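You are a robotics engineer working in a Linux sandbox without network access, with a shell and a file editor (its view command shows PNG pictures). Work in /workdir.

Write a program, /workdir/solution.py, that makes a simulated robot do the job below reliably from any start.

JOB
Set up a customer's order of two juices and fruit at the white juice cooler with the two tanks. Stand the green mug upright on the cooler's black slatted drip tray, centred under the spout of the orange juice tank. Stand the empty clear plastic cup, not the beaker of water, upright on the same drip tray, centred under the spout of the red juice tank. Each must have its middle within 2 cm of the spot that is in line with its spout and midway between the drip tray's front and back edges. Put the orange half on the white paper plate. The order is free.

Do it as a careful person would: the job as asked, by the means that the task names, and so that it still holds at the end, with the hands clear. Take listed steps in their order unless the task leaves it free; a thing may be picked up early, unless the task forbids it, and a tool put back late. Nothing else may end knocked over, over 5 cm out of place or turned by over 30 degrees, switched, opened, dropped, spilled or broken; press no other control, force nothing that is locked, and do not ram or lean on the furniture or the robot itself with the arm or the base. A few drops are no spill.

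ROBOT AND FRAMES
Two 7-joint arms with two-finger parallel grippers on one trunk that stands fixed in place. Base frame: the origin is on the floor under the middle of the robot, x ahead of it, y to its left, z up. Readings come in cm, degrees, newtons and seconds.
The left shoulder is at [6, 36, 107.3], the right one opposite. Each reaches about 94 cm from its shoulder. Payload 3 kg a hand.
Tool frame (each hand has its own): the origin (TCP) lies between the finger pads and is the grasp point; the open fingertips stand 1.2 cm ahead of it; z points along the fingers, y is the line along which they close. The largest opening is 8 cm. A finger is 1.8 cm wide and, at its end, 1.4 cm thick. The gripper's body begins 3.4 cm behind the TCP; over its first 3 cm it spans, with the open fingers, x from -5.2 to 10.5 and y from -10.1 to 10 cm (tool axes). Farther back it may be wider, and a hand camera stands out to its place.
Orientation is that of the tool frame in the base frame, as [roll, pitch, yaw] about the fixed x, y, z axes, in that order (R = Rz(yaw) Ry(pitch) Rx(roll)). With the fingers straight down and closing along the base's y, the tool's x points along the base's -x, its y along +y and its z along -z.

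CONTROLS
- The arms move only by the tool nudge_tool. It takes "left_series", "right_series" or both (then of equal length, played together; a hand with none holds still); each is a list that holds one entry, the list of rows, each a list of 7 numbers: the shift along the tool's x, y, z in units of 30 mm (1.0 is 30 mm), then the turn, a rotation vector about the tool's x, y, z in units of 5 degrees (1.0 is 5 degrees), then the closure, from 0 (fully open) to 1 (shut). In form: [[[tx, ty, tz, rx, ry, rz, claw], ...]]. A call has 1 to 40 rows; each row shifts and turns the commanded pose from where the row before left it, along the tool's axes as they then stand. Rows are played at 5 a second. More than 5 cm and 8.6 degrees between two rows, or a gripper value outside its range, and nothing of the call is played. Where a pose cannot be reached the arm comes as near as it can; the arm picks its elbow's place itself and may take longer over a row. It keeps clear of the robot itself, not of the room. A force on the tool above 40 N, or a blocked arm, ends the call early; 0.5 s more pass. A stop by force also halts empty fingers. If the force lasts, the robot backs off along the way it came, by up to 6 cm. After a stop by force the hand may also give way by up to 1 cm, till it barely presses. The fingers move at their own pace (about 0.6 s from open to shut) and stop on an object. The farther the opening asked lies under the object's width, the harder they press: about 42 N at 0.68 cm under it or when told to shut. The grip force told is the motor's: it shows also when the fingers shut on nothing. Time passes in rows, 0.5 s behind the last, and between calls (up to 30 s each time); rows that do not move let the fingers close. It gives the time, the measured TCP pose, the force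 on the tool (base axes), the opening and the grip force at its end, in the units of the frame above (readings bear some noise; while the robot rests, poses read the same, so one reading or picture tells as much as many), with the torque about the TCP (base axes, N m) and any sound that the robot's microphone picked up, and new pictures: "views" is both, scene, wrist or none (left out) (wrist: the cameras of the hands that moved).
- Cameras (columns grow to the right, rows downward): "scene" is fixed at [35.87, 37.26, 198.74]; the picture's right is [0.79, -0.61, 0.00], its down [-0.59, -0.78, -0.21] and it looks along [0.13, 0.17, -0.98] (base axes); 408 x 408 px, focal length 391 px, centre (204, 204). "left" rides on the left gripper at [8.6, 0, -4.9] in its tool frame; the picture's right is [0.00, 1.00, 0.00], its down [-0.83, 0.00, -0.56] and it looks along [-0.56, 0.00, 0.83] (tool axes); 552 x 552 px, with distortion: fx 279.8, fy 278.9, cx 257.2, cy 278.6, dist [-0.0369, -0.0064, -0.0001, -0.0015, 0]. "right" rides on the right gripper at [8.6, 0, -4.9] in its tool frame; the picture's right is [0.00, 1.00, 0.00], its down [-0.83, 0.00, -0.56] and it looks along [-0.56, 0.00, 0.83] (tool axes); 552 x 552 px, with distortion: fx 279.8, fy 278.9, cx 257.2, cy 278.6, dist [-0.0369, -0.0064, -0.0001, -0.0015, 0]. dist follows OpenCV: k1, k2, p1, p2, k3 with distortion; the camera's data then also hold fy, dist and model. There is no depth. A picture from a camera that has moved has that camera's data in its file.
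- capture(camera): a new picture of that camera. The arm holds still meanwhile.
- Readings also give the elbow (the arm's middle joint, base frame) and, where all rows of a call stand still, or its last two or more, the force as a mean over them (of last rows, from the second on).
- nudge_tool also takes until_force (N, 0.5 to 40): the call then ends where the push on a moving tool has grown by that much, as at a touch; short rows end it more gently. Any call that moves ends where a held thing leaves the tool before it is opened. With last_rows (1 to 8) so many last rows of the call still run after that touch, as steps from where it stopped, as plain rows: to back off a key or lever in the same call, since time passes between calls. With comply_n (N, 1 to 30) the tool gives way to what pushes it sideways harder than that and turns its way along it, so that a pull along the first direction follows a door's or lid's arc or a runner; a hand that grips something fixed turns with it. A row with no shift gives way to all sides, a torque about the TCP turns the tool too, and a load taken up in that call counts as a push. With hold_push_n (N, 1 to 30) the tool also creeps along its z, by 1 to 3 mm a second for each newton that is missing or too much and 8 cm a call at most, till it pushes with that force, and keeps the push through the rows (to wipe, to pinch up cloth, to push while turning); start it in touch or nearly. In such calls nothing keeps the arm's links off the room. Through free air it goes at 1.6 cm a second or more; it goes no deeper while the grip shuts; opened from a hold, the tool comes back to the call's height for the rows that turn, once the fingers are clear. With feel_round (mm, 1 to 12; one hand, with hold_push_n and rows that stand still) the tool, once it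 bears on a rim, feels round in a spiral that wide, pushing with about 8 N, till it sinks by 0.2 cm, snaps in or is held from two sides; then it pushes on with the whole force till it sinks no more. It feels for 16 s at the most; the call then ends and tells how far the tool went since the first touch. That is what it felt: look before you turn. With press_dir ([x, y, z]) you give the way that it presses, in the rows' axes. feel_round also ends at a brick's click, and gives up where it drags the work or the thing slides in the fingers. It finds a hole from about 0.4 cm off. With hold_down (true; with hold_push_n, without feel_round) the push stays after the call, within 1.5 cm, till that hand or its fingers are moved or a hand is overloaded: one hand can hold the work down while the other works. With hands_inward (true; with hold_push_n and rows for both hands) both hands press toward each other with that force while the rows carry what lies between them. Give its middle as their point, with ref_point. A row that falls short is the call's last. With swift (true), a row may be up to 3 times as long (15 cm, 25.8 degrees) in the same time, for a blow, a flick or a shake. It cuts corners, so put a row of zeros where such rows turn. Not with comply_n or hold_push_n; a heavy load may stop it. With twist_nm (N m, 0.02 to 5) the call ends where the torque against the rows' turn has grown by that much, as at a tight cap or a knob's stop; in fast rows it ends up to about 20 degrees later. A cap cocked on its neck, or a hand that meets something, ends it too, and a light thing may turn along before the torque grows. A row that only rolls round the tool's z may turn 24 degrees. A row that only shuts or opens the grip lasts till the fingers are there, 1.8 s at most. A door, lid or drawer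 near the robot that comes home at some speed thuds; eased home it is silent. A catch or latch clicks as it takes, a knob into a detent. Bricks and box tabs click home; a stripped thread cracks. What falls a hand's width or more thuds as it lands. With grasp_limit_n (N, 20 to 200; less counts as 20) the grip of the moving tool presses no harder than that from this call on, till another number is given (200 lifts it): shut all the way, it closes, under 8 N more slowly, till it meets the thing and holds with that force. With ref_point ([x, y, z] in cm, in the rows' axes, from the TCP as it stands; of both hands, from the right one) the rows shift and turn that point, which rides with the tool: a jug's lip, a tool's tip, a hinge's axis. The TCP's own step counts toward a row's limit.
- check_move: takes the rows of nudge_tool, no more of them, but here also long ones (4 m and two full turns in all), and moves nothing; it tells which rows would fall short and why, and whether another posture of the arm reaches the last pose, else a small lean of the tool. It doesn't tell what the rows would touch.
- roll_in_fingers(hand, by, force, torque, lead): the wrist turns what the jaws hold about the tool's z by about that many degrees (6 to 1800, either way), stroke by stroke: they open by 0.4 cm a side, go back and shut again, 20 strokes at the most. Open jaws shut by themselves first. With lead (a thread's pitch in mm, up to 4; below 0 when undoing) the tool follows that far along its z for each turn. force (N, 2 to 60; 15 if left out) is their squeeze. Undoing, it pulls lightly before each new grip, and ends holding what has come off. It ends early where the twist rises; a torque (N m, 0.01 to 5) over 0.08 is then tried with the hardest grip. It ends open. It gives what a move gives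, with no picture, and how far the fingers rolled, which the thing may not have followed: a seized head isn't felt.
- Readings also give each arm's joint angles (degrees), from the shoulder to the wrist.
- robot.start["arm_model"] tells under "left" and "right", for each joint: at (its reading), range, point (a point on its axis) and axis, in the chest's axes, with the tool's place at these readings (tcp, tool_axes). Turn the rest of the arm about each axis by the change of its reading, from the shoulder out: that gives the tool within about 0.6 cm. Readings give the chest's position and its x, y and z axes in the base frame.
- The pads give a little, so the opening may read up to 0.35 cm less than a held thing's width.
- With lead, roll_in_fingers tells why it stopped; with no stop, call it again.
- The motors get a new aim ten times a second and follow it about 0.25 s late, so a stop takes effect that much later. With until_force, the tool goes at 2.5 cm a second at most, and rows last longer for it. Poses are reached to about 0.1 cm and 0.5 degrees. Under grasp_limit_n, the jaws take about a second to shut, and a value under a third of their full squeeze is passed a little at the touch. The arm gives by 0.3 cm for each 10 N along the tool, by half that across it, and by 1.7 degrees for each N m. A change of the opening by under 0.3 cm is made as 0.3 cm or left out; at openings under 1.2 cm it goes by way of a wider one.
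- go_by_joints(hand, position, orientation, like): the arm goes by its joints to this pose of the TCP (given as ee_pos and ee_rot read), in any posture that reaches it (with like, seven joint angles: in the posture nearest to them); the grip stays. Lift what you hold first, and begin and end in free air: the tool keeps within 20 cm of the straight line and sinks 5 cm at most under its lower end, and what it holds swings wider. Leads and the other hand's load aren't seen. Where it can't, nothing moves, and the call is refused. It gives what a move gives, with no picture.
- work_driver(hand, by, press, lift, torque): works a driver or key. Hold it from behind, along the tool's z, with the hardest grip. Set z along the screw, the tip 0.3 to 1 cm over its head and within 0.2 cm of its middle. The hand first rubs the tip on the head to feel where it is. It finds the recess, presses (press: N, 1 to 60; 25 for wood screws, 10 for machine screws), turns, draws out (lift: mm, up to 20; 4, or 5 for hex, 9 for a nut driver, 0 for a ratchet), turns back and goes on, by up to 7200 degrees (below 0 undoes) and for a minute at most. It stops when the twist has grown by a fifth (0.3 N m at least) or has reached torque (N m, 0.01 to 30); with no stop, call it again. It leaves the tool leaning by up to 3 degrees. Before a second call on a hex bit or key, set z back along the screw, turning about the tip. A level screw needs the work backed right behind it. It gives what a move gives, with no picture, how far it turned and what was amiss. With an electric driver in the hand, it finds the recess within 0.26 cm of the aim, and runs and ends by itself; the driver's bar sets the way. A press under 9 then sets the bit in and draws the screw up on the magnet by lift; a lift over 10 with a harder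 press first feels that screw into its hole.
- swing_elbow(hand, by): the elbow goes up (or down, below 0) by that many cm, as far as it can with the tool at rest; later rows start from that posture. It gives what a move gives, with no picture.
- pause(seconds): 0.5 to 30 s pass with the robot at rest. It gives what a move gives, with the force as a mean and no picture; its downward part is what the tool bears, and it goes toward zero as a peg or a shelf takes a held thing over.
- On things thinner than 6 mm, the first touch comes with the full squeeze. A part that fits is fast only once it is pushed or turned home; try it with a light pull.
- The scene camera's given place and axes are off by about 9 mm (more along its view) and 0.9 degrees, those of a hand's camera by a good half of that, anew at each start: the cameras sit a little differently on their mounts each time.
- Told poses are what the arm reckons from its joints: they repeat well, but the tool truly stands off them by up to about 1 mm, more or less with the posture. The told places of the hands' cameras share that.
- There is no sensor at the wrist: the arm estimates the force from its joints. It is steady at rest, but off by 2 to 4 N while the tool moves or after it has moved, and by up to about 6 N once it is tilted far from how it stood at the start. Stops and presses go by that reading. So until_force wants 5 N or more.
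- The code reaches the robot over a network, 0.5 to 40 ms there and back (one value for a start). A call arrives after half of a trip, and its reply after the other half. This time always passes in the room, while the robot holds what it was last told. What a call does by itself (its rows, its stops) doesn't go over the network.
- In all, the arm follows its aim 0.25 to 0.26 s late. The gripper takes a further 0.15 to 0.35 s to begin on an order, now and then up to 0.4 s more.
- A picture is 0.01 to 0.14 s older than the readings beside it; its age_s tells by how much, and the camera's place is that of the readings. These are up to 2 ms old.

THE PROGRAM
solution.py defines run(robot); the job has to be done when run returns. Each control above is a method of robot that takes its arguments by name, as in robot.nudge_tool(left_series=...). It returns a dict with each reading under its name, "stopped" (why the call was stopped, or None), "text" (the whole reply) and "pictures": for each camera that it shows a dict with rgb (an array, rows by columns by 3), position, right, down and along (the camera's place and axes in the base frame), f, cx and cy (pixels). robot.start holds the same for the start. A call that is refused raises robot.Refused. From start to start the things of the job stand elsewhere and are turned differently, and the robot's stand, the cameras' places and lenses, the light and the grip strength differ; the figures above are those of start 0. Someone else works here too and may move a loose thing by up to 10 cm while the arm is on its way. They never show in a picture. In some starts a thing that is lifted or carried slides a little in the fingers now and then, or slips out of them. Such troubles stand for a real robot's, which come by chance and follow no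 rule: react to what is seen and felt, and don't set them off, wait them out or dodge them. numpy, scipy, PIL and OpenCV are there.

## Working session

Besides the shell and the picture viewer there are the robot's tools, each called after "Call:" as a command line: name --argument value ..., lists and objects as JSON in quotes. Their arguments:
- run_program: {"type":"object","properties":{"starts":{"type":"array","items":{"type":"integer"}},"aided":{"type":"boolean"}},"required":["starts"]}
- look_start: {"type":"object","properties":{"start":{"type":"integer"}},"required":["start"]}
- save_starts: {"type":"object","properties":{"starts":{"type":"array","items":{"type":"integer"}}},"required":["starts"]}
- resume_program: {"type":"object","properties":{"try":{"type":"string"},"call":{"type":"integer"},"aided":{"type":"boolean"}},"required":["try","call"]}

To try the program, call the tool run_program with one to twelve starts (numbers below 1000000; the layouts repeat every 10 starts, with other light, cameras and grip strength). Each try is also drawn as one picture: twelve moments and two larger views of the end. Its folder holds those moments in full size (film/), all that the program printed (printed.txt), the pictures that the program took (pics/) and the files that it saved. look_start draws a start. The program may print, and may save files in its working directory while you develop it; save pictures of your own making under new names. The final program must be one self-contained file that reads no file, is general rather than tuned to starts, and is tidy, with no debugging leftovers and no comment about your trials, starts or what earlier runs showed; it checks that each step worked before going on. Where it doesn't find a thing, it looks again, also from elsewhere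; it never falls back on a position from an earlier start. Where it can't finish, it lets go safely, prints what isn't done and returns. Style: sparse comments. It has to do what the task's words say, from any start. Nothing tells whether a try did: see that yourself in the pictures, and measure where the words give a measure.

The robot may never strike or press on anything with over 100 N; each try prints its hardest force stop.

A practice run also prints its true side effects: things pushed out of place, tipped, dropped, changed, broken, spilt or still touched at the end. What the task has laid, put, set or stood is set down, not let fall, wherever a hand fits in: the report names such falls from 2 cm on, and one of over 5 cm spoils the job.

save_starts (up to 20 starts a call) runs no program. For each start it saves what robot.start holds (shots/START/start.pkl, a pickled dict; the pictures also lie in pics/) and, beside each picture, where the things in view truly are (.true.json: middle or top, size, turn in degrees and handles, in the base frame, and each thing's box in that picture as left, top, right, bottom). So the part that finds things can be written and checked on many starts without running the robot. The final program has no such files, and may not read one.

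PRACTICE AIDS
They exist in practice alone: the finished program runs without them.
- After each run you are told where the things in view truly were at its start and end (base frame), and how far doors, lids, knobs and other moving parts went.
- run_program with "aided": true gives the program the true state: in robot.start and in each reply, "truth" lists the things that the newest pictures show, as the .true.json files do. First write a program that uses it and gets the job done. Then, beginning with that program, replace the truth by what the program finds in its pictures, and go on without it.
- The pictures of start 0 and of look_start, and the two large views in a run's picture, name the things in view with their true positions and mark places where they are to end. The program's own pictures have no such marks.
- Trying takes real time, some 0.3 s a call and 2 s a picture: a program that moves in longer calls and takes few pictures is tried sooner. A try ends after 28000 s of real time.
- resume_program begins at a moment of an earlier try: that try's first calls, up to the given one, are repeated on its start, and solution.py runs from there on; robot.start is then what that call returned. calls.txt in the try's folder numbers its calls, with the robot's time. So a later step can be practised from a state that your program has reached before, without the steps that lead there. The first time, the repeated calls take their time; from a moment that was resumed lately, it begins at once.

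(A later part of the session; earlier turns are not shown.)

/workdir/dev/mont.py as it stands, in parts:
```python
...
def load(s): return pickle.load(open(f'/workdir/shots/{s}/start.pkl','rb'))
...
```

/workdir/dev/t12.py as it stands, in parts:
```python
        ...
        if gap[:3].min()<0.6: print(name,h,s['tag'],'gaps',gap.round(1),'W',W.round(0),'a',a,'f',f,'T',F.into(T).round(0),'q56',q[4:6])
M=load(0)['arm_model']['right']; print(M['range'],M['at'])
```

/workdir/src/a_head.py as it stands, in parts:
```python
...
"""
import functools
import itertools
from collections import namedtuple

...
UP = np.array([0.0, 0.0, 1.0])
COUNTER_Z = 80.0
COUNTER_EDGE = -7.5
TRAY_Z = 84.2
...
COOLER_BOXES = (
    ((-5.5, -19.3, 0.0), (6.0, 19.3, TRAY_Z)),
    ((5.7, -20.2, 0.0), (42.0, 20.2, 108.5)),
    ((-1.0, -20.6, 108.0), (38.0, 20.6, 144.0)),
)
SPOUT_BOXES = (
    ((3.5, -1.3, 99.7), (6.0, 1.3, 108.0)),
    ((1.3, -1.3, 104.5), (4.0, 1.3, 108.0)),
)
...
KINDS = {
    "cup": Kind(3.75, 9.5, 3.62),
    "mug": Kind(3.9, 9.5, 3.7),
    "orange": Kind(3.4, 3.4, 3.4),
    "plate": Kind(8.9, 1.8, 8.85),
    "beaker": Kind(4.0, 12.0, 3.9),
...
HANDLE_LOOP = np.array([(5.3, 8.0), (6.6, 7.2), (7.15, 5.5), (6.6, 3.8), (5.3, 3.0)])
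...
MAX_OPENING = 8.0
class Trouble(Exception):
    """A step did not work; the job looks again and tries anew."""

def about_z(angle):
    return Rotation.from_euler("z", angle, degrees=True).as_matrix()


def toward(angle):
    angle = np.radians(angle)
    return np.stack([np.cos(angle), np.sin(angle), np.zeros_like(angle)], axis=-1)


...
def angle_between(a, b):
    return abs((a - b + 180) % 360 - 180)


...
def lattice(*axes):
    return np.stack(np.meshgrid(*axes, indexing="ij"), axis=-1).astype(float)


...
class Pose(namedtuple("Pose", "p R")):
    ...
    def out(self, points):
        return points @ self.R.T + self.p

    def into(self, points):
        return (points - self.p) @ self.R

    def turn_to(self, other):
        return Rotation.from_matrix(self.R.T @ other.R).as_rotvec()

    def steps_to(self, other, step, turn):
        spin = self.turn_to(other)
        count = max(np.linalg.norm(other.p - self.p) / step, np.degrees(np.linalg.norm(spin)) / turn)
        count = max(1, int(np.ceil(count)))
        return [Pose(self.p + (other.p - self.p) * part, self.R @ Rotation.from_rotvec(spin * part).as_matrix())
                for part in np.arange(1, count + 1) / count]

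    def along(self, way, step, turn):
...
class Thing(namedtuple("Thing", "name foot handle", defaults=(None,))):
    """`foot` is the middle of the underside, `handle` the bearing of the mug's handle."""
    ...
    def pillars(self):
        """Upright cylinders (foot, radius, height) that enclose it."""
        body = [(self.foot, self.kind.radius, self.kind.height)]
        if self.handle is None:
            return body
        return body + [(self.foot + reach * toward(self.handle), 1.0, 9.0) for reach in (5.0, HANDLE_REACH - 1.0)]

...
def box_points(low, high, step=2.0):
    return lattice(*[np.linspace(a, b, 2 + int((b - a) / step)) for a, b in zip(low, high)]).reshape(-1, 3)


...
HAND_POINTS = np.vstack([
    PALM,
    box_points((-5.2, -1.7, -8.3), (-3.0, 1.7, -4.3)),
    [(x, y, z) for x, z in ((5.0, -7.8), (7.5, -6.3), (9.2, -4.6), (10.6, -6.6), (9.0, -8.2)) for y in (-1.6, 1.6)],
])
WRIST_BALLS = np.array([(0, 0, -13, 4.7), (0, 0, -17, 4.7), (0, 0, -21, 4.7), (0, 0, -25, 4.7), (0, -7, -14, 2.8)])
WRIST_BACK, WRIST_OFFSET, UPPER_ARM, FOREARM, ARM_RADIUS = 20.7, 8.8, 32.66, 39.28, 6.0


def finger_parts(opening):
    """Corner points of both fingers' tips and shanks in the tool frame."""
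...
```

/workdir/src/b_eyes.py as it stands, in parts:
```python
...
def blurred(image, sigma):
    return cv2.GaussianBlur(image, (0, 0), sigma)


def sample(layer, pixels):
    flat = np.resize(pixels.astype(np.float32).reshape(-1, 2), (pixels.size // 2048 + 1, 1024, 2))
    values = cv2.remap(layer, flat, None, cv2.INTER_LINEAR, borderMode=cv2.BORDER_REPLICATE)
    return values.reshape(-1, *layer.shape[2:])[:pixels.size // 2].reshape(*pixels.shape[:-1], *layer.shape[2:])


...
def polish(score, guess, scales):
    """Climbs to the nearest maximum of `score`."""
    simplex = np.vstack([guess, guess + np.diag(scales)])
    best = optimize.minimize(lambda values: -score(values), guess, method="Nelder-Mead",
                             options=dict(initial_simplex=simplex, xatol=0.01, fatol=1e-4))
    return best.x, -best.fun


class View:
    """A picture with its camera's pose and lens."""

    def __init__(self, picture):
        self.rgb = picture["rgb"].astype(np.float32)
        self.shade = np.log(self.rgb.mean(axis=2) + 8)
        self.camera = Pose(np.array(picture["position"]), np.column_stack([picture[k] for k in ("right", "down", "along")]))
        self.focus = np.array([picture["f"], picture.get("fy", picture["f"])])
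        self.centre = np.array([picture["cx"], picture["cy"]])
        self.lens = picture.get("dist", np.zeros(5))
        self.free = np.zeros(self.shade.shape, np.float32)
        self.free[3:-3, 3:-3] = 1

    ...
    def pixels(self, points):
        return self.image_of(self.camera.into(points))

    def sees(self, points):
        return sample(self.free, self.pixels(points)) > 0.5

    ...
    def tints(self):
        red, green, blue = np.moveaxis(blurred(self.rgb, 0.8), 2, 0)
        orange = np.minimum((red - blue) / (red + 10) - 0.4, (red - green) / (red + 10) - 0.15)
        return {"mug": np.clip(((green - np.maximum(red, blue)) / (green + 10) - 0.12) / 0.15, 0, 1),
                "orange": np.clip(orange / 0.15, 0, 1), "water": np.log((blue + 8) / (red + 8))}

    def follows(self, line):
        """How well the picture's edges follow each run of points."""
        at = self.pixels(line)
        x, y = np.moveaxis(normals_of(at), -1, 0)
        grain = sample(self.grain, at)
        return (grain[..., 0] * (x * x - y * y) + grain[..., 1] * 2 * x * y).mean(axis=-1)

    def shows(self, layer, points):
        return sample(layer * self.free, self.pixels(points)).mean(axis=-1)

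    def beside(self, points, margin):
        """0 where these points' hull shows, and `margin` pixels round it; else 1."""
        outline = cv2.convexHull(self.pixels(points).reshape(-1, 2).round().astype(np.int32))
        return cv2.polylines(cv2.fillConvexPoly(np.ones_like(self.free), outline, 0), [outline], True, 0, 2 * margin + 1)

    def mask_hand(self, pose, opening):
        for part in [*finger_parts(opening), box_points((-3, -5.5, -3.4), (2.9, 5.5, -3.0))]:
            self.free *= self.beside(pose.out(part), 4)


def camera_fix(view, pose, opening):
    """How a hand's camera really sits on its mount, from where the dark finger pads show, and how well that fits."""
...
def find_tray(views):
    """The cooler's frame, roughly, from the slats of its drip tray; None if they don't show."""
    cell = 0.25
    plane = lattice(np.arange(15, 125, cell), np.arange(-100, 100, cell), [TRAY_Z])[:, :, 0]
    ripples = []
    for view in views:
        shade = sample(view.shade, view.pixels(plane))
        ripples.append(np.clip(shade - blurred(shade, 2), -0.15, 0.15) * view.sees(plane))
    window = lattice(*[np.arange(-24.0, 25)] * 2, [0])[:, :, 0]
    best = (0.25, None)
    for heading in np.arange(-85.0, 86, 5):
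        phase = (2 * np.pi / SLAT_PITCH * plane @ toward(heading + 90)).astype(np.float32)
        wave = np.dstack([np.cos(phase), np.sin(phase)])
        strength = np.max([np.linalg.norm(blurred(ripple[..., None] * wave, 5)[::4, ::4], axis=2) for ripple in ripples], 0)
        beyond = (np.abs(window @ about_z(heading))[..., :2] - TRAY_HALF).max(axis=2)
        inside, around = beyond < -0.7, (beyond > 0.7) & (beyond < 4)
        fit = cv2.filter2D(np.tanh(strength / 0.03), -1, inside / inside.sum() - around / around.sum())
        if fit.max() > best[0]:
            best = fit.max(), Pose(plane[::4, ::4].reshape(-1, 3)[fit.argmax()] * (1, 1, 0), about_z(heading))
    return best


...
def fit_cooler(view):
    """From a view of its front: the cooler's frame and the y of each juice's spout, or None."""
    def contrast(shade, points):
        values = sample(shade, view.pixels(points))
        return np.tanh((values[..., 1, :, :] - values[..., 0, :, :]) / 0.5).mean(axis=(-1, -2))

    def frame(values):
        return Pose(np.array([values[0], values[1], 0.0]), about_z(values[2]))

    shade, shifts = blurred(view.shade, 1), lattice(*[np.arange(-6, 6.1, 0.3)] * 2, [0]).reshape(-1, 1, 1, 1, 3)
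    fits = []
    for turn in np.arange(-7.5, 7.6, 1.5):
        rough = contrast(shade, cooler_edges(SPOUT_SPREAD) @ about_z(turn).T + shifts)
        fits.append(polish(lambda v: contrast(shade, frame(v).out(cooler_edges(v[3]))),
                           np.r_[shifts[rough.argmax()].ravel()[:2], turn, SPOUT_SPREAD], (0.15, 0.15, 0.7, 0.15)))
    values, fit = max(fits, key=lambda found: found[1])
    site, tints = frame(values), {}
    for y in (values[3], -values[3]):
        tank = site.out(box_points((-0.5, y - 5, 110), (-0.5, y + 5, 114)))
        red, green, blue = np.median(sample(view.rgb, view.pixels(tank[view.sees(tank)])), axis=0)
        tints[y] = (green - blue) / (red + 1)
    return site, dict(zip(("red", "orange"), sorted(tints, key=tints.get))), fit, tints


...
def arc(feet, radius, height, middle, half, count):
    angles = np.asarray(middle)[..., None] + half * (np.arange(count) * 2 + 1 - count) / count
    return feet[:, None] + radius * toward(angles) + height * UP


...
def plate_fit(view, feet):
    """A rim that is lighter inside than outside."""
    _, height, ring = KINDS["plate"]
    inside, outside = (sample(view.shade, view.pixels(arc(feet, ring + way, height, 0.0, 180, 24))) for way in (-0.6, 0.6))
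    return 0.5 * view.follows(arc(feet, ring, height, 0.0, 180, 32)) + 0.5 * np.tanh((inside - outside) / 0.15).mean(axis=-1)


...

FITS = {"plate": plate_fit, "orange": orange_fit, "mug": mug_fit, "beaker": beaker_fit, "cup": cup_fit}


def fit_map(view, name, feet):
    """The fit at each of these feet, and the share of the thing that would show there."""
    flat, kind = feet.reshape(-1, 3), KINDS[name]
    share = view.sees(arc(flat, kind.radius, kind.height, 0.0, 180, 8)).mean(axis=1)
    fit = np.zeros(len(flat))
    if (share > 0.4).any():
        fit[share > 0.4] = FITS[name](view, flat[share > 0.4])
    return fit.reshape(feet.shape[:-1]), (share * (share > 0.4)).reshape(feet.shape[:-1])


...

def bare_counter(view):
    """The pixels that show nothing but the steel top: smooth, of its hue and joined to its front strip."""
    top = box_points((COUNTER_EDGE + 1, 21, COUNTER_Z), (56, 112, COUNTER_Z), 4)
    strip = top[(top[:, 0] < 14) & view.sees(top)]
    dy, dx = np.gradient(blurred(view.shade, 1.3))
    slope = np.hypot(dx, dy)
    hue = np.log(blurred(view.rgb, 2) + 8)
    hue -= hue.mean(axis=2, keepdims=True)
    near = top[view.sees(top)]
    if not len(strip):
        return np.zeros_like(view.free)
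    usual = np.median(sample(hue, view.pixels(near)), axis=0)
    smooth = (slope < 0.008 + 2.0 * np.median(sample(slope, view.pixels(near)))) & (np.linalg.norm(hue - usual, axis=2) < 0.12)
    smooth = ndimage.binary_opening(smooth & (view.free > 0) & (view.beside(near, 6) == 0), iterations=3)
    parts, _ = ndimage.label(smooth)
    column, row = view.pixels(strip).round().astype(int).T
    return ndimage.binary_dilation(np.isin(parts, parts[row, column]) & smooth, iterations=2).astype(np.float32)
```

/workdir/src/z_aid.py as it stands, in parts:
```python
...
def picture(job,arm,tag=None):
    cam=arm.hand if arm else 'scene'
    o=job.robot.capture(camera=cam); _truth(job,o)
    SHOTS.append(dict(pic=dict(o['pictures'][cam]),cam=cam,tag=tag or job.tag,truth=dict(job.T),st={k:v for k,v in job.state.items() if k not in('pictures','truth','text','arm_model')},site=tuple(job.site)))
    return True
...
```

View /workdir/dev/v.png

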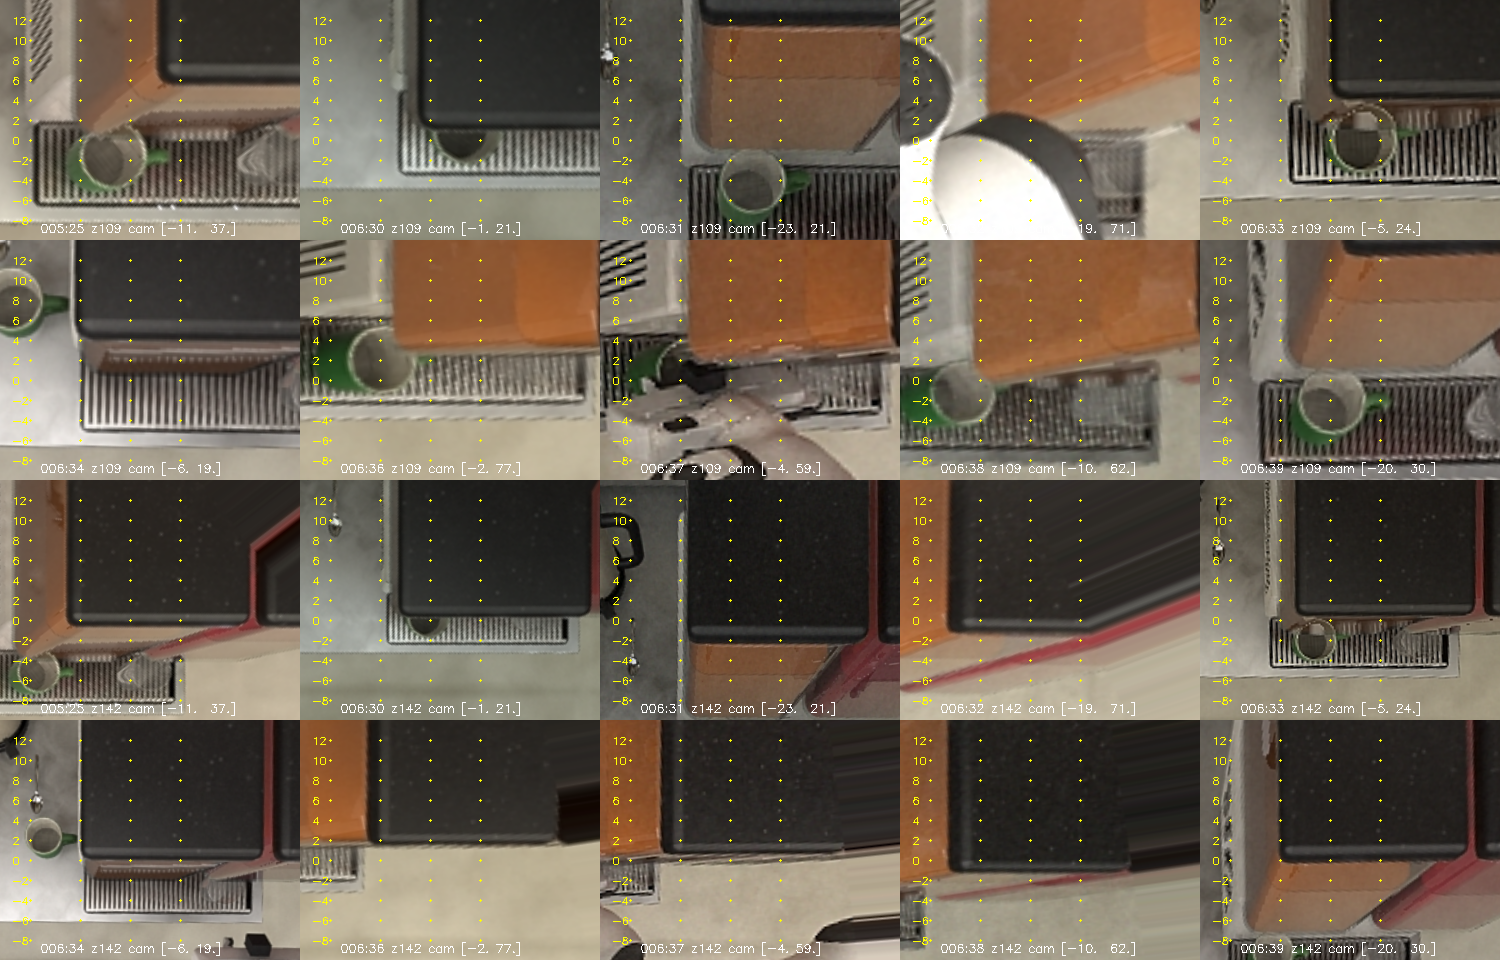

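```bash
cd /workdir && cp -r src src_v1 && python3 - <<'EOF'
p='src/a_head.py'; s=open(p).read()
s=s.replace("import functools\n","import functools\nimport heapq\n")
s=s.replace("((-1.0, -20.6, 108.0), (38.0, 20.6, 144.0)),","((0.2, -20.2, 108.0), (38.0, 20.2, 144.0)),")
s=s.replace('''        return Rotation.from_matrix(self.R.T @ other.R).as_rotvec()
''','''        return Rotation.from_matrix(self.R.T @ other.R).as_rotvec()

    def relative(self, other):
        return Pose(self.into(other.p), self.R.T @ other.R)

    def then(self, other):
        return Pose(self.out(other.p), self.R @ other.R)
''')
s=s.replace('''        return [Pose(self.p + (other.p - self.p) * part, self.R @ Rotation.from_rotvec(spin * part).as_matrix())
                for part in np.arange(1, count + 1) / count]
''','''        return [Pose(self.p + (other.p - self.p) * part, self.R @ turned(spin * part))
                for part in np.arange(1, count + 1) / count]
''')
s=s.replace('''def about_z(angle):
    return Rotation.from_euler("z", angle, degrees=True).as_matrix()
''','''def turned(spin):
    return cv2.Rodrigues(np.asarray(spin, float))[0]


def about_z(angle):
    return turned(np.radians(angle) * UP)
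''')
s=s.replace("WRIST_BACK, WRIST_OFFSET, UPPER_ARM, FOREARM, ARM_RADIUS = 20.7, 8.8, 32.66, 39.28, 6.0\n",
'''# The forearm as balls: how far along the sixth joint's axis, how far back from the wrist, and the radius.
FOREARM_BALLS = np.array([(0, 0, 5.5), (-7.5, 0, 5.5), (-7.5, 9, 4.0), (-4, 17, 5.5), (0, 24, 6.0), (0, 31, 6.5), (0, 38, 9.0)])
WRIST_BACK, WRIST_OFFSET, ARM_SPAN = 20.7, 8.8, (18.0, 71.9)
CAMERA_AT = np.array([8.6, 0.0, -4.9])
''')
open(p,'w').write(s)

p='src/b_eyes.py'; s=open(p).read()
s=s.replace('''    best = (0.25, None)
''','''    best = (0.3, None)
''').replace("about_z(heading))\n    return best\n","about_z(heading))\n    return best[1]\n")
s=s.replace('''        tints[y] = (green - blue) / (red + 1)
    return site, dict(zip(("red", "orange"), sorted(tints, key=tints.get))), fit, tints
''','''        yellowness[y] = (green - blue) / (red + 1)
    if max(yellowness.values()) - min(yellowness.values()) < 0.08:
        return None
    return site, dict(zip(("red", "orange"), sorted(yellowness, key=yellowness.get)))
''').replace('''    site, tints = frame(values), {}
    for y in (values[3], -values[3]):
        tank = site.out(box_points((-0.5, y - 5, 110), (-0.5, y + 5, 114)))
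''','''    site, yellowness = frame(values), {}
    for y in (values[3], -values[3]):
        tank = site.out(box_points((1, y - 5, 110.5), (1, y + 5, 114)))
        if fit < 0.65 or not view.sees(tank).any():
            return None
''')
s=s.replace('''    inside, outside = (sample(view.shade, view.pixels(arc(feet, ring + way, height, 0.0, 180, 24))) for way in (-0.6, 0.6))
    return 0.5 * view.follows(arc(feet, ring, height, 0.0, 180, 32)) + 0.5 * np.tanh((inside - outside) / 0.15).mean(axis=-1)
''','''    rim = arc(feet, ring, height, 0.0, 180, 32)
    seen = view.sees(rim)
    inside, outside = (sample(view.shade, view.pixels(arc(feet, ring + way, height, 0.0, 180, 32))) for way in (-0.6, 0.6))
    lighter = (np.tanh((inside - outside) / 0.15) * seen).mean(axis=-1)
    return (view.follows(rim) + lighter) / 2 / np.maximum(seen.mean(axis=-1), 0.45)
''')
a=s.index('def fit_map(')
b=s.index('def bare_counter(')
s=s[:a]+'''def fit_map(view, name, feet, taken):
    """The fit at each of these feet that no other thing has taken, and the share of the thing that would show there."""
    flat, kind = feet.reshape(-1, 3), KINDS[name]
    share = view.sees(arc(flat, kind.radius, kind.height, 0.0, 180, 12)).mean(axis=1)
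    share[share < 0.3] = 0
    for other in taken:
        if "plate" not in (name, other.name):
            share[np.linalg.norm((flat - other.foot)[:, :2], axis=1) < 6] = 0
    fit = np.zeros(len(flat))
    if share.any():
        fit[share > 0] = FITS[name](view, flat[share > 0])
    return fit.reshape(feet.shape[:-1]), share.reshape(feet.shape[:-1])


def agreed_map(views, name, feet, taken):
    """The fit over several views; the near ones count most."""
    total, weight = 0.0, 0.25
    for view in views:
        fit, share = fit_map(view, name, feet, taken)
        share = share * np.minimum(45 / np.linalg.norm(feet - view.camera.p, axis=-1), 1.2) ** 3
        total, weight = total + ndimage.maximum_filter(fit * share, 3), weight + ndimage.maximum_filter(share, 3)
    return blurred(total / weight, 0.6)


def search(views, name, taken, grids):
    """The thing wherever it stands on these grids of feet, or None."""
    best = (FOUND[name], None)
    for feet in grids:
        score = agreed_map(views, name, feet, taken)
        if name == "cup" and feet is COUNTER_GRID:
            score[ndimage.maximum_filter(agreed_map(views, "beaker", feet, taken), 9) > score - 0.1] = 0
        if score.max() > best[0]:
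            best = score.max(), feet.reshape(-1, 3)[score.argmax()]
    if best[1] is None:
        return None
    return Thing(name, best[1], handle_bearing(views, best[1]) if name == "mug" else None)


def pinpoint(view, thing, reach, taken):
    """The thing as one close view shows it, within `reach` of where it should be, or None."""
    name, offsets = thing.name, np.arange(-reach, reach + 0.01, 0.25)
    feet = thing.foot + lattice(offsets, offsets, [0])[:, :, 0]
    fit, _ = fit_map(view, name, feet, taken)
    start = feet.reshape(-1, 3)[fit.argmax()]
    place, best = polish(lambda xy: FITS[name](view, np.array([[*xy, start[2]]]))[0], start[:2], (0.1, 0.1))
    if min(best, fit.max() + 0.1) < SURE[name]:
        return None
    foot = np.array([*place, start[2]])
    return Thing(name, foot, handle_bearing([view], foot, thing.handle) if name == "mug" else None)


def handle_bearing(views, foot, expected=None):
    """Where green shows beside the mug's body."""
    bearings = np.arange(-180.0, 180, 5)
    loop = foot + toward(bearings)[:, None] * HANDLE_LOOP[:, :1] + HANDLE_LOOP[:, 1:] * UP
    body = Thing("mug", foot).points()
    votes = sum(view.shows((view.tints["mug"] - 0.4) * view.beside(body, 3), loop) for view in views)
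    votes = ndimage.gaussian_filter1d(votes, 1.0, mode="wrap")
    if expected is None:
        return bearings[votes.argmax()]
    return bearings[(votes - 0.004 * angle_between(bearings, expected)).argmax()] if votes.max() > 0.2 else expected


'''+s[b:]
s=s.replace('''"beaker": beaker_fit, "cup": cup_fit}
''','''"beaker": beaker_fit, "cup": cup_fit}
FOUND = {"plate": 0.48, "orange": 0.35, "mug": 0.45, "beaker": 0.35, "cup": 0.47}
SURE = {"plate": 0.5, "orange": 0.55, "mug": 0.72, "cup": 0.52}
COUNTER_GRID = lattice(np.arange(COUNTER_EDGE, 54, 0.4), np.arange(21, 102, 0.4), [COUNTER_Z])[:, :, 0]
TRAY_GRID = lattice(np.arange(-5, 3, 0.4), np.arange(-18, 18, 0.4), [TRAY_Z])[:, :, 0]
''')
s=s.replace('''    top = box_points((COUNTER_EDGE + 1, 21, COUNTER_Z), (56, 112, COUNTER_Z), 4)
    strip = top[(top[:, 0] < 14) & view.sees(top)]
''','''    top = box_points((COUNTER_EDGE + 1, 21, COUNTER_Z), (56, 112, COUNTER_Z), 3)
    top = top[view.sees(top)]
    if len(top) < 20:
        return np.zeros_like(view.free)
    at = view.pixels(top)
''').replace('''    near = top[view.sees(top)]
    if not len(strip):
        return np.zeros_like(view.free)
    usual = np.median(sample(hue, view.pixels(near)), axis=0)
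    smooth = (slope < 0.008 + 2.0 * np.median(sample(slope, view.pixels(near)))) & (np.linalg.norm(hue - usual, axis=2) < 0.12)
    smooth = ndimage.binary_opening(smooth & (view.free > 0) & (view.beside(near, 6) == 0), iterations=3)
    parts, _ = ndimage.label(smooth)
    column, row = view.pixels(strip).round().astype(int).T
''','''    smooth = ((slope < 0.008 + 2 * np.median(sample(slope, at))) & (view.free > view.beside(top, 6))
              & (np.linalg.norm(hue - np.median(sample(hue, at), axis=0), axis=2) < 0.12))
    smooth = ndimage.binary_opening(smooth, iterations=3)
    parts, _ = ndimage.label(smooth)
    column, row = at[top[:, 0] < max(top[:, 0].min() + 6, 14)].round().astype(int).T
''')
open(p,'w').write(s)
EOF
cat > src/c_room.py <<'EOF'


# ---------------------------------------------------------------- what is in the way

def outside_by(beyond):
    return np.linalg.norm(np.maximum(beyond, 0), axis=-1) + np.minimum(beyond.max(axis=-1), 0)


class Room:
    """Distances to the cooler, to the known things and to whatever else stands on the counter."""

    CELL = 1.5
    VOXELS = lattice(np.arange(COUNTER_EDGE + 3, 63, CELL), np.arange(24, 116, CELL), np.arange(COUNTER_Z + 0.5, 106, CELL))

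    def __init__(self):
        self.spouts = {}
        self.things = {}
        self.empty, self.filled, self.hidden = np.zeros((3, *self.VOXELS.shape[:-1]), bool)
        self.gather_clutter()

    def others(self, name):
        return [thing for key, thing in self.things.items() if key != name]

    def carve(self, view):
        """Space is empty where the bare counter shows through it; known things hide what lies behind them."""
        plain = view.free.copy()
        for thing in self.things.values():
            plain *= view.beside(thing.points(), 5) if view.sees(thing.points()).any() else 1
        plain *= view.beside(box_points((*COOLER_BOXES[1][0][:2], COUNTER_Z), COOLER_BOXES[1][1], 10), 5)
        at = view.pixels(self.VOXELS)
        bare, shown = sample(bare_counter(view), at) > 0.5, sample(plain, at) > 0.5
        self.empty |= bare & shown
        self.filled |= shown
        self.hidden |= view.sees(self.VOXELS) & ~shown
        for thing in self.things.values():
            self.empty |= np.linalg.norm((self.VOXELS - thing.foot)[..., :2], axis=-1) < thing.kind.radius + 1.5
        self.gather_clutter()

    def gather_clutter(self):
        unseen = ~self.hidden & (self.VOXELS[..., 2] < 102)
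        standing = np.logical_and.accumulate(~self.empty & (self.filled | unseen), axis=2)
        self.clutter = spatial.cKDTree(self.VOXELS[standing])

    def boxes(self):
        return [*COOLER_BOXES, *((np.add(low, (0, y, 0)), np.add(high, (0, y, 0)))
                                 for y in self.spouts.values() for low, high in SPOUT_BOXES)]

    def distance(self, points, skip=()):
        least = self.clutter.query(points, distance_upper_bound=12)[0] - self.CELL / 2
        for low, high in self.boxes():
            least = np.minimum(least, outside_by(np.maximum(low - points, points - high)))
        for thing in self.things.values():
            for foot, radius, height in () if thing.name in skip else thing.pillars():
                away = points - foot
                beyond = np.stack([np.hypot(away[..., 0], away[..., 1]) - radius, away[..., 2] - height], axis=-1)
                least = np.minimum(least, outside_by(beyond))
        return least

    def over_counter(self, points):
        return np.hypot(np.maximum(COUNTER_EDGE - points[..., 0], 0), np.maximum(points[..., 2] - COUNTER_Z, 0))

    def hand_gaps(self, poses, opening, skip=()):
        """The gap that the hand keeps at each pose."""
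        body, balls = placed(poses, HAND_POINTS), placed(poses, WRIST_BALLS[:, :3])
        return np.hstack([self.distance(placed(poses, np.vstack(finger_parts(opening))), skip),
                          self.distance(body, skip), self.over_counter(body),
                          np.minimum(self.distance(balls, skip), self.over_counter(balls)) - WRIST_BALLS[:, 3]]).min(axis=1)


def placed(poses, points):
    return np.array([pose.out(points) for pose in poses])


# ---------------------------------------------------------------- moving

class Arm:
    def __init__(self, job, hand):
        self.job, self.hand = job, hand
        self.model = {key: np.array(value) for key, value in job.robot.start["arm_model"][hand].items()}
        self.chest = Pose(np.array(job.state["chest position"]), np.array(job.state["chest axes"]).T)
        self.claw = 0.0
        self.parked = False
        self.fix, self.fix_fit = Pose(np.zeros(3), np.eye(3)), 0.5

    def reading(self, name):
        return self.job.state[f"{self.hand}_{name}"]

    @property
    def pose(self):
        axes = Rotation.from_euler("xyz", self.reading("ee_rot"), degrees=True).as_matrix()
        return self.job.site.relative(Pose(np.array(self.reading("ee_pos")), axes))

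    def view(self, picture=None):
        view = View(picture or self.job.robot.capture(camera=self.hand)["pictures"][self.hand], self.job.site)
        opening = self.reading("width")
        if opening > MAX_OPENING - 0.3:
            self.fix, self.fix_fit = max((self.fix, self.fix_fit), camera_fix(view, self.pose, opening), key=lambda f: f[1])
        view.camera = view.camera.then(self.fix)
        view.mask_hand(self.pose, opening)
        return view

    def ease(self, pose):
        """How far the arm is from being fully folded or fully stretched."""
        inward = self.job.site.into(self.chest.out(self.model["point"][0])) - (pose.p - WRIST_BACK * pose.R[:, 2])
        along = inward @ pose.R[:, 2]
        span = np.hypot(along, np.sqrt(max(inward @ inward - along ** 2, 0)) - WRIST_OFFSET)
        return min(span - ARM_SPAN[0], ARM_SPAN[1] - span)

    def chain(self, joints):
        """The joints' points and axes and the tool's pose at these joint angles."""
        link, points, axes = self.job.site.relative(self.chest), [], []
        for point, axis, angle in zip(self.model["point"], self.model["axis"], np.radians(joints - self.model["at"])):
            points.append(link.out(point))
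            axes.append(link.R @ axis)
            turn = turned(axis * angle)
            link = link.then(Pose(point - turn @ point, turn))
        return np.array(points), np.array(axes), link.then(Pose(self.model["tcp"], self.model["tool_axes"].T))

    def postures(self, way):
        """The joint angles along the way, as the arm moves them as little as it can; None if it falls short."""
        joints, (low, high) = np.array(self.reading("joint angles")), self.model["range"].T
        found = [joints]
        for goal in self.pose.along(way, 2.5, 6):
            for _ in range(8):
                points, axes, tool = self.chain(joints)
                miss = np.r_[(goal.p - tool.p) / 100, tool.R @ tool.turn_to(goal)]
                if np.linalg.norm(miss) < 0.004:
                    break
                effect = np.vstack([np.cross(axes, tool.p - points).T / 100, axes.T])
                for _ in range(2):
                    step = np.degrees(effect.T @ np.linalg.solve(effect @ effect.T + 1e-4 * np.eye(6), miss))
                    effect = effect * ((joints + step > low) & (joints + step < high))
                joints = np.clip(joints + step, low, high)
            if np.linalg.norm(miss) > 0.015:
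                return None
            found.append(joints)
        return found

    def forearm_gap(self, way):
        """The least gap that the forearm keeps on the way; getting away from a tight start counts as clear."""
        postures = self.postures(way)
        if postures is None:
            return -np.inf
        balls = np.array([points[5] + FOREARM_BALLS[:, :2] @ (axes[5], axes[4] * np.sign(axes[4] @ (points[3] - points[5])))
                          for points, axes, _ in map(self.chain, postures)])
        gaps = (np.minimum(self.job.room.distance(balls), self.job.room.over_counter(balls)) - FOREARM_BALLS[:, 2]).min(axis=1)
        return gaps[min(np.argmax(np.append(np.diff(gaps) < -0.05, True)), len(gaps) - 1):].min()

    def rows(self, poses):
        return [[*map(float, a.into(b.p) / 3), *map(float, np.degrees(a.turn_to(b)) / 5), self.claw]
                for a, b in zip([self.pose, *poses], poses)]

    def can_follow(self, way):
        try:
            reply = self.job.robot.check_move(**{f"{self.hand}_series": [self.rows(way)]})
        except self.job.robot.Refused:
            return False
        return "fall short" not in reply["text"]

    def play(self, rows, **options):
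        self.parked = False
        for first in range(0, len(rows), 40):
            self.job.state = self.job.robot.nudge_tool(**{f"{self.hand}_series": [rows[first:first + 40]]}, **options)
            if self.job.state["stopped"]:
                return self.job.state["stopped"]
        return None

    def move(self, way, step=4.0, **options):
        """Follows the way and tells why it was stopped, if it was."""
        return self.play(self.rows(self.pose.along(way, step, 1.9 * step)), **options)

    def arrived(self, pose, within=0.6):
        now = self.pose
        return np.linalg.norm(now.p - pose.p) < within and np.degrees(np.linalg.norm(now.turn_to(pose))) < 5 * within

    def go(self, way, step=4.0, within=0.6):
        stopped = self.move(way, step)
        if not stopped and not self.arrived(way[-1], within / 2) and self.arrived(way[-1], 4.0):
            stopped = self.move(way[-1:], step / 2)
        if stopped or not self.arrived(way[-1], within):
            raise Trouble(f"the {self.hand} hand did not get there ({stopped or 'out of reach'})")

    def set_opening(self, opening, **options):
        self.claw = 1 - opening / MAX_OPENING
        self.play([[0, 0, 0, 0, 0, 0, self.claw]] * 3, **options)

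    def ways_to(self, goal):
        """Ways for the empty hand: direct, over the top, and round through the aisle."""
        start = self.pose
        high = max(start.p[2], goal.p[2])
        shapes = [[start, goal], [start, start.at(z=high), goal.at(z=high), goal]]
        for z, lane in itertools.product((high, max(high, 110) + 2), (None, -14.0, -22.0)):
            first, last = (pose.at(x=lane and min(lane, pose.p[0]), z=z) for pose in (start, goal))
            shapes += [[start, first, last, goal], [start, start.at(z=z), first, last, goal.at(z=z), goal]]
        for shape in shapes:
            half = len(shape) // 2
            before, after = shape[half - 1], shape[half]
            middle = Pose((before.p + after.p) / 2, before.R @ turned(before.turn_to(after) / 2))
            yield [*shape[1:half], middle, *shape[half:]]
            if np.linalg.norm(before.turn_to(after)) > np.radians(100):
                yield [*shape[1:half], Pose(middle.p, middle.R @ about_z(180)), *shape[half:]]

    def clear_ways(self, goal, opening):
        """Those of the ways on which the hand keeps its distance."""
        start, room = self.pose, self.job.room
        needed = min(2.0, room.hand_gaps([start, goal], opening).min() - 0.3)
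        clear = (way for way in self.ways_to(goal) if room.hand_gaps(start.along(way, 2.5, 10), opening).min() > needed)
        return itertools.islice(clear, 5)

    def route(self, goal):
        return next((way for way in self.clear_ways(goal, self.reading("width"))
                     if self.forearm_gap(way) > 1.5 and self.can_follow(way)), None)
EOF
python3 - <<'EOF'
p='/workdir/src/b_eyes.py'; s=open(p).read()
s=s.replace('''    """A picture with its camera's pose and lens."""

    def __init__(self, picture):''','''    """A picture with its camera's lens and its pose in the given frame."""

    def __init__(self, picture, frame):''').replace('''        self.camera = Pose(np.array(picture["position"]), np.column_stack([picture[k] for k in ("right", "down", "along")]))
''','''        axes = np.column_stack([picture[key] for key in ("right", "down", "along")])
        self.camera = frame.relative(Pose(np.array(picture["position"]), axes))
''')
open(p,'w').write(s)
import pickle; d=pickle.load(open('/workdir/shots/0/start.pkl','rb')); print(list(d)); print(d['arm_model'].keys(), d['arm_model']['left'])
EOF
```

```text
['stopped', 'text', 'time_s', 'left_ee_pos', 'left_ee_rot', 'left_ft_force', 'left_torque', 'left_width', 'left_finger_force', 'left_joint angles', 'left_elbow', 'right_ee_pos', 'right_ee_rot', 'right_ft_force', 'right_torque', 'right_width', 'right_finger_force', 'right_joint angles', 'right_elbow', 'chest position', 'chest axes', 'pictures', 'arm_model']
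dict_keys(['left', 'right']) {'at': [-57.8, -24.17, -12.56, 138.72, -5.62, 65.09, -66.88], 'range': [[-164.0, 164.0], [-99.0, 99.0], [-164.0, 164.0], [6.0, 174.0], [-164.0, 164.0], [-33.0, 179.0], [-209.0, 119.0]], 'point': [[6.0, 36.0, 0.0], [6.0, 36.0, 0.0], [-0.9, 25.05, 28.83], [1.5, 32.22, 32.13], [15.77, 67.75, 23.37], [15.77, 67.75, 23.37], [19.22, 75.84, 12.66]], 'axis': [[0.0, 0.0, -1.0], [-0.8462, 0.5329, 0.0], [0.2182, 0.3465, -0.9123], [-0.9316, 0.3523, -0.089], [-0.3557, -0.8339, 0.422], [-0.9199, 0.3922, -0.0003], [0.0, 0.0009, 1.0]], 'slides': [False, False, False, False, False, False, False], 'tcp': [19.22, 75.83, 2.66], 'tool_axes': [[-1.0, -0.0004, 0.0], [-0.0004, 1.0, -0.0009], [0.0, -0.0009, -1.0]]}
```

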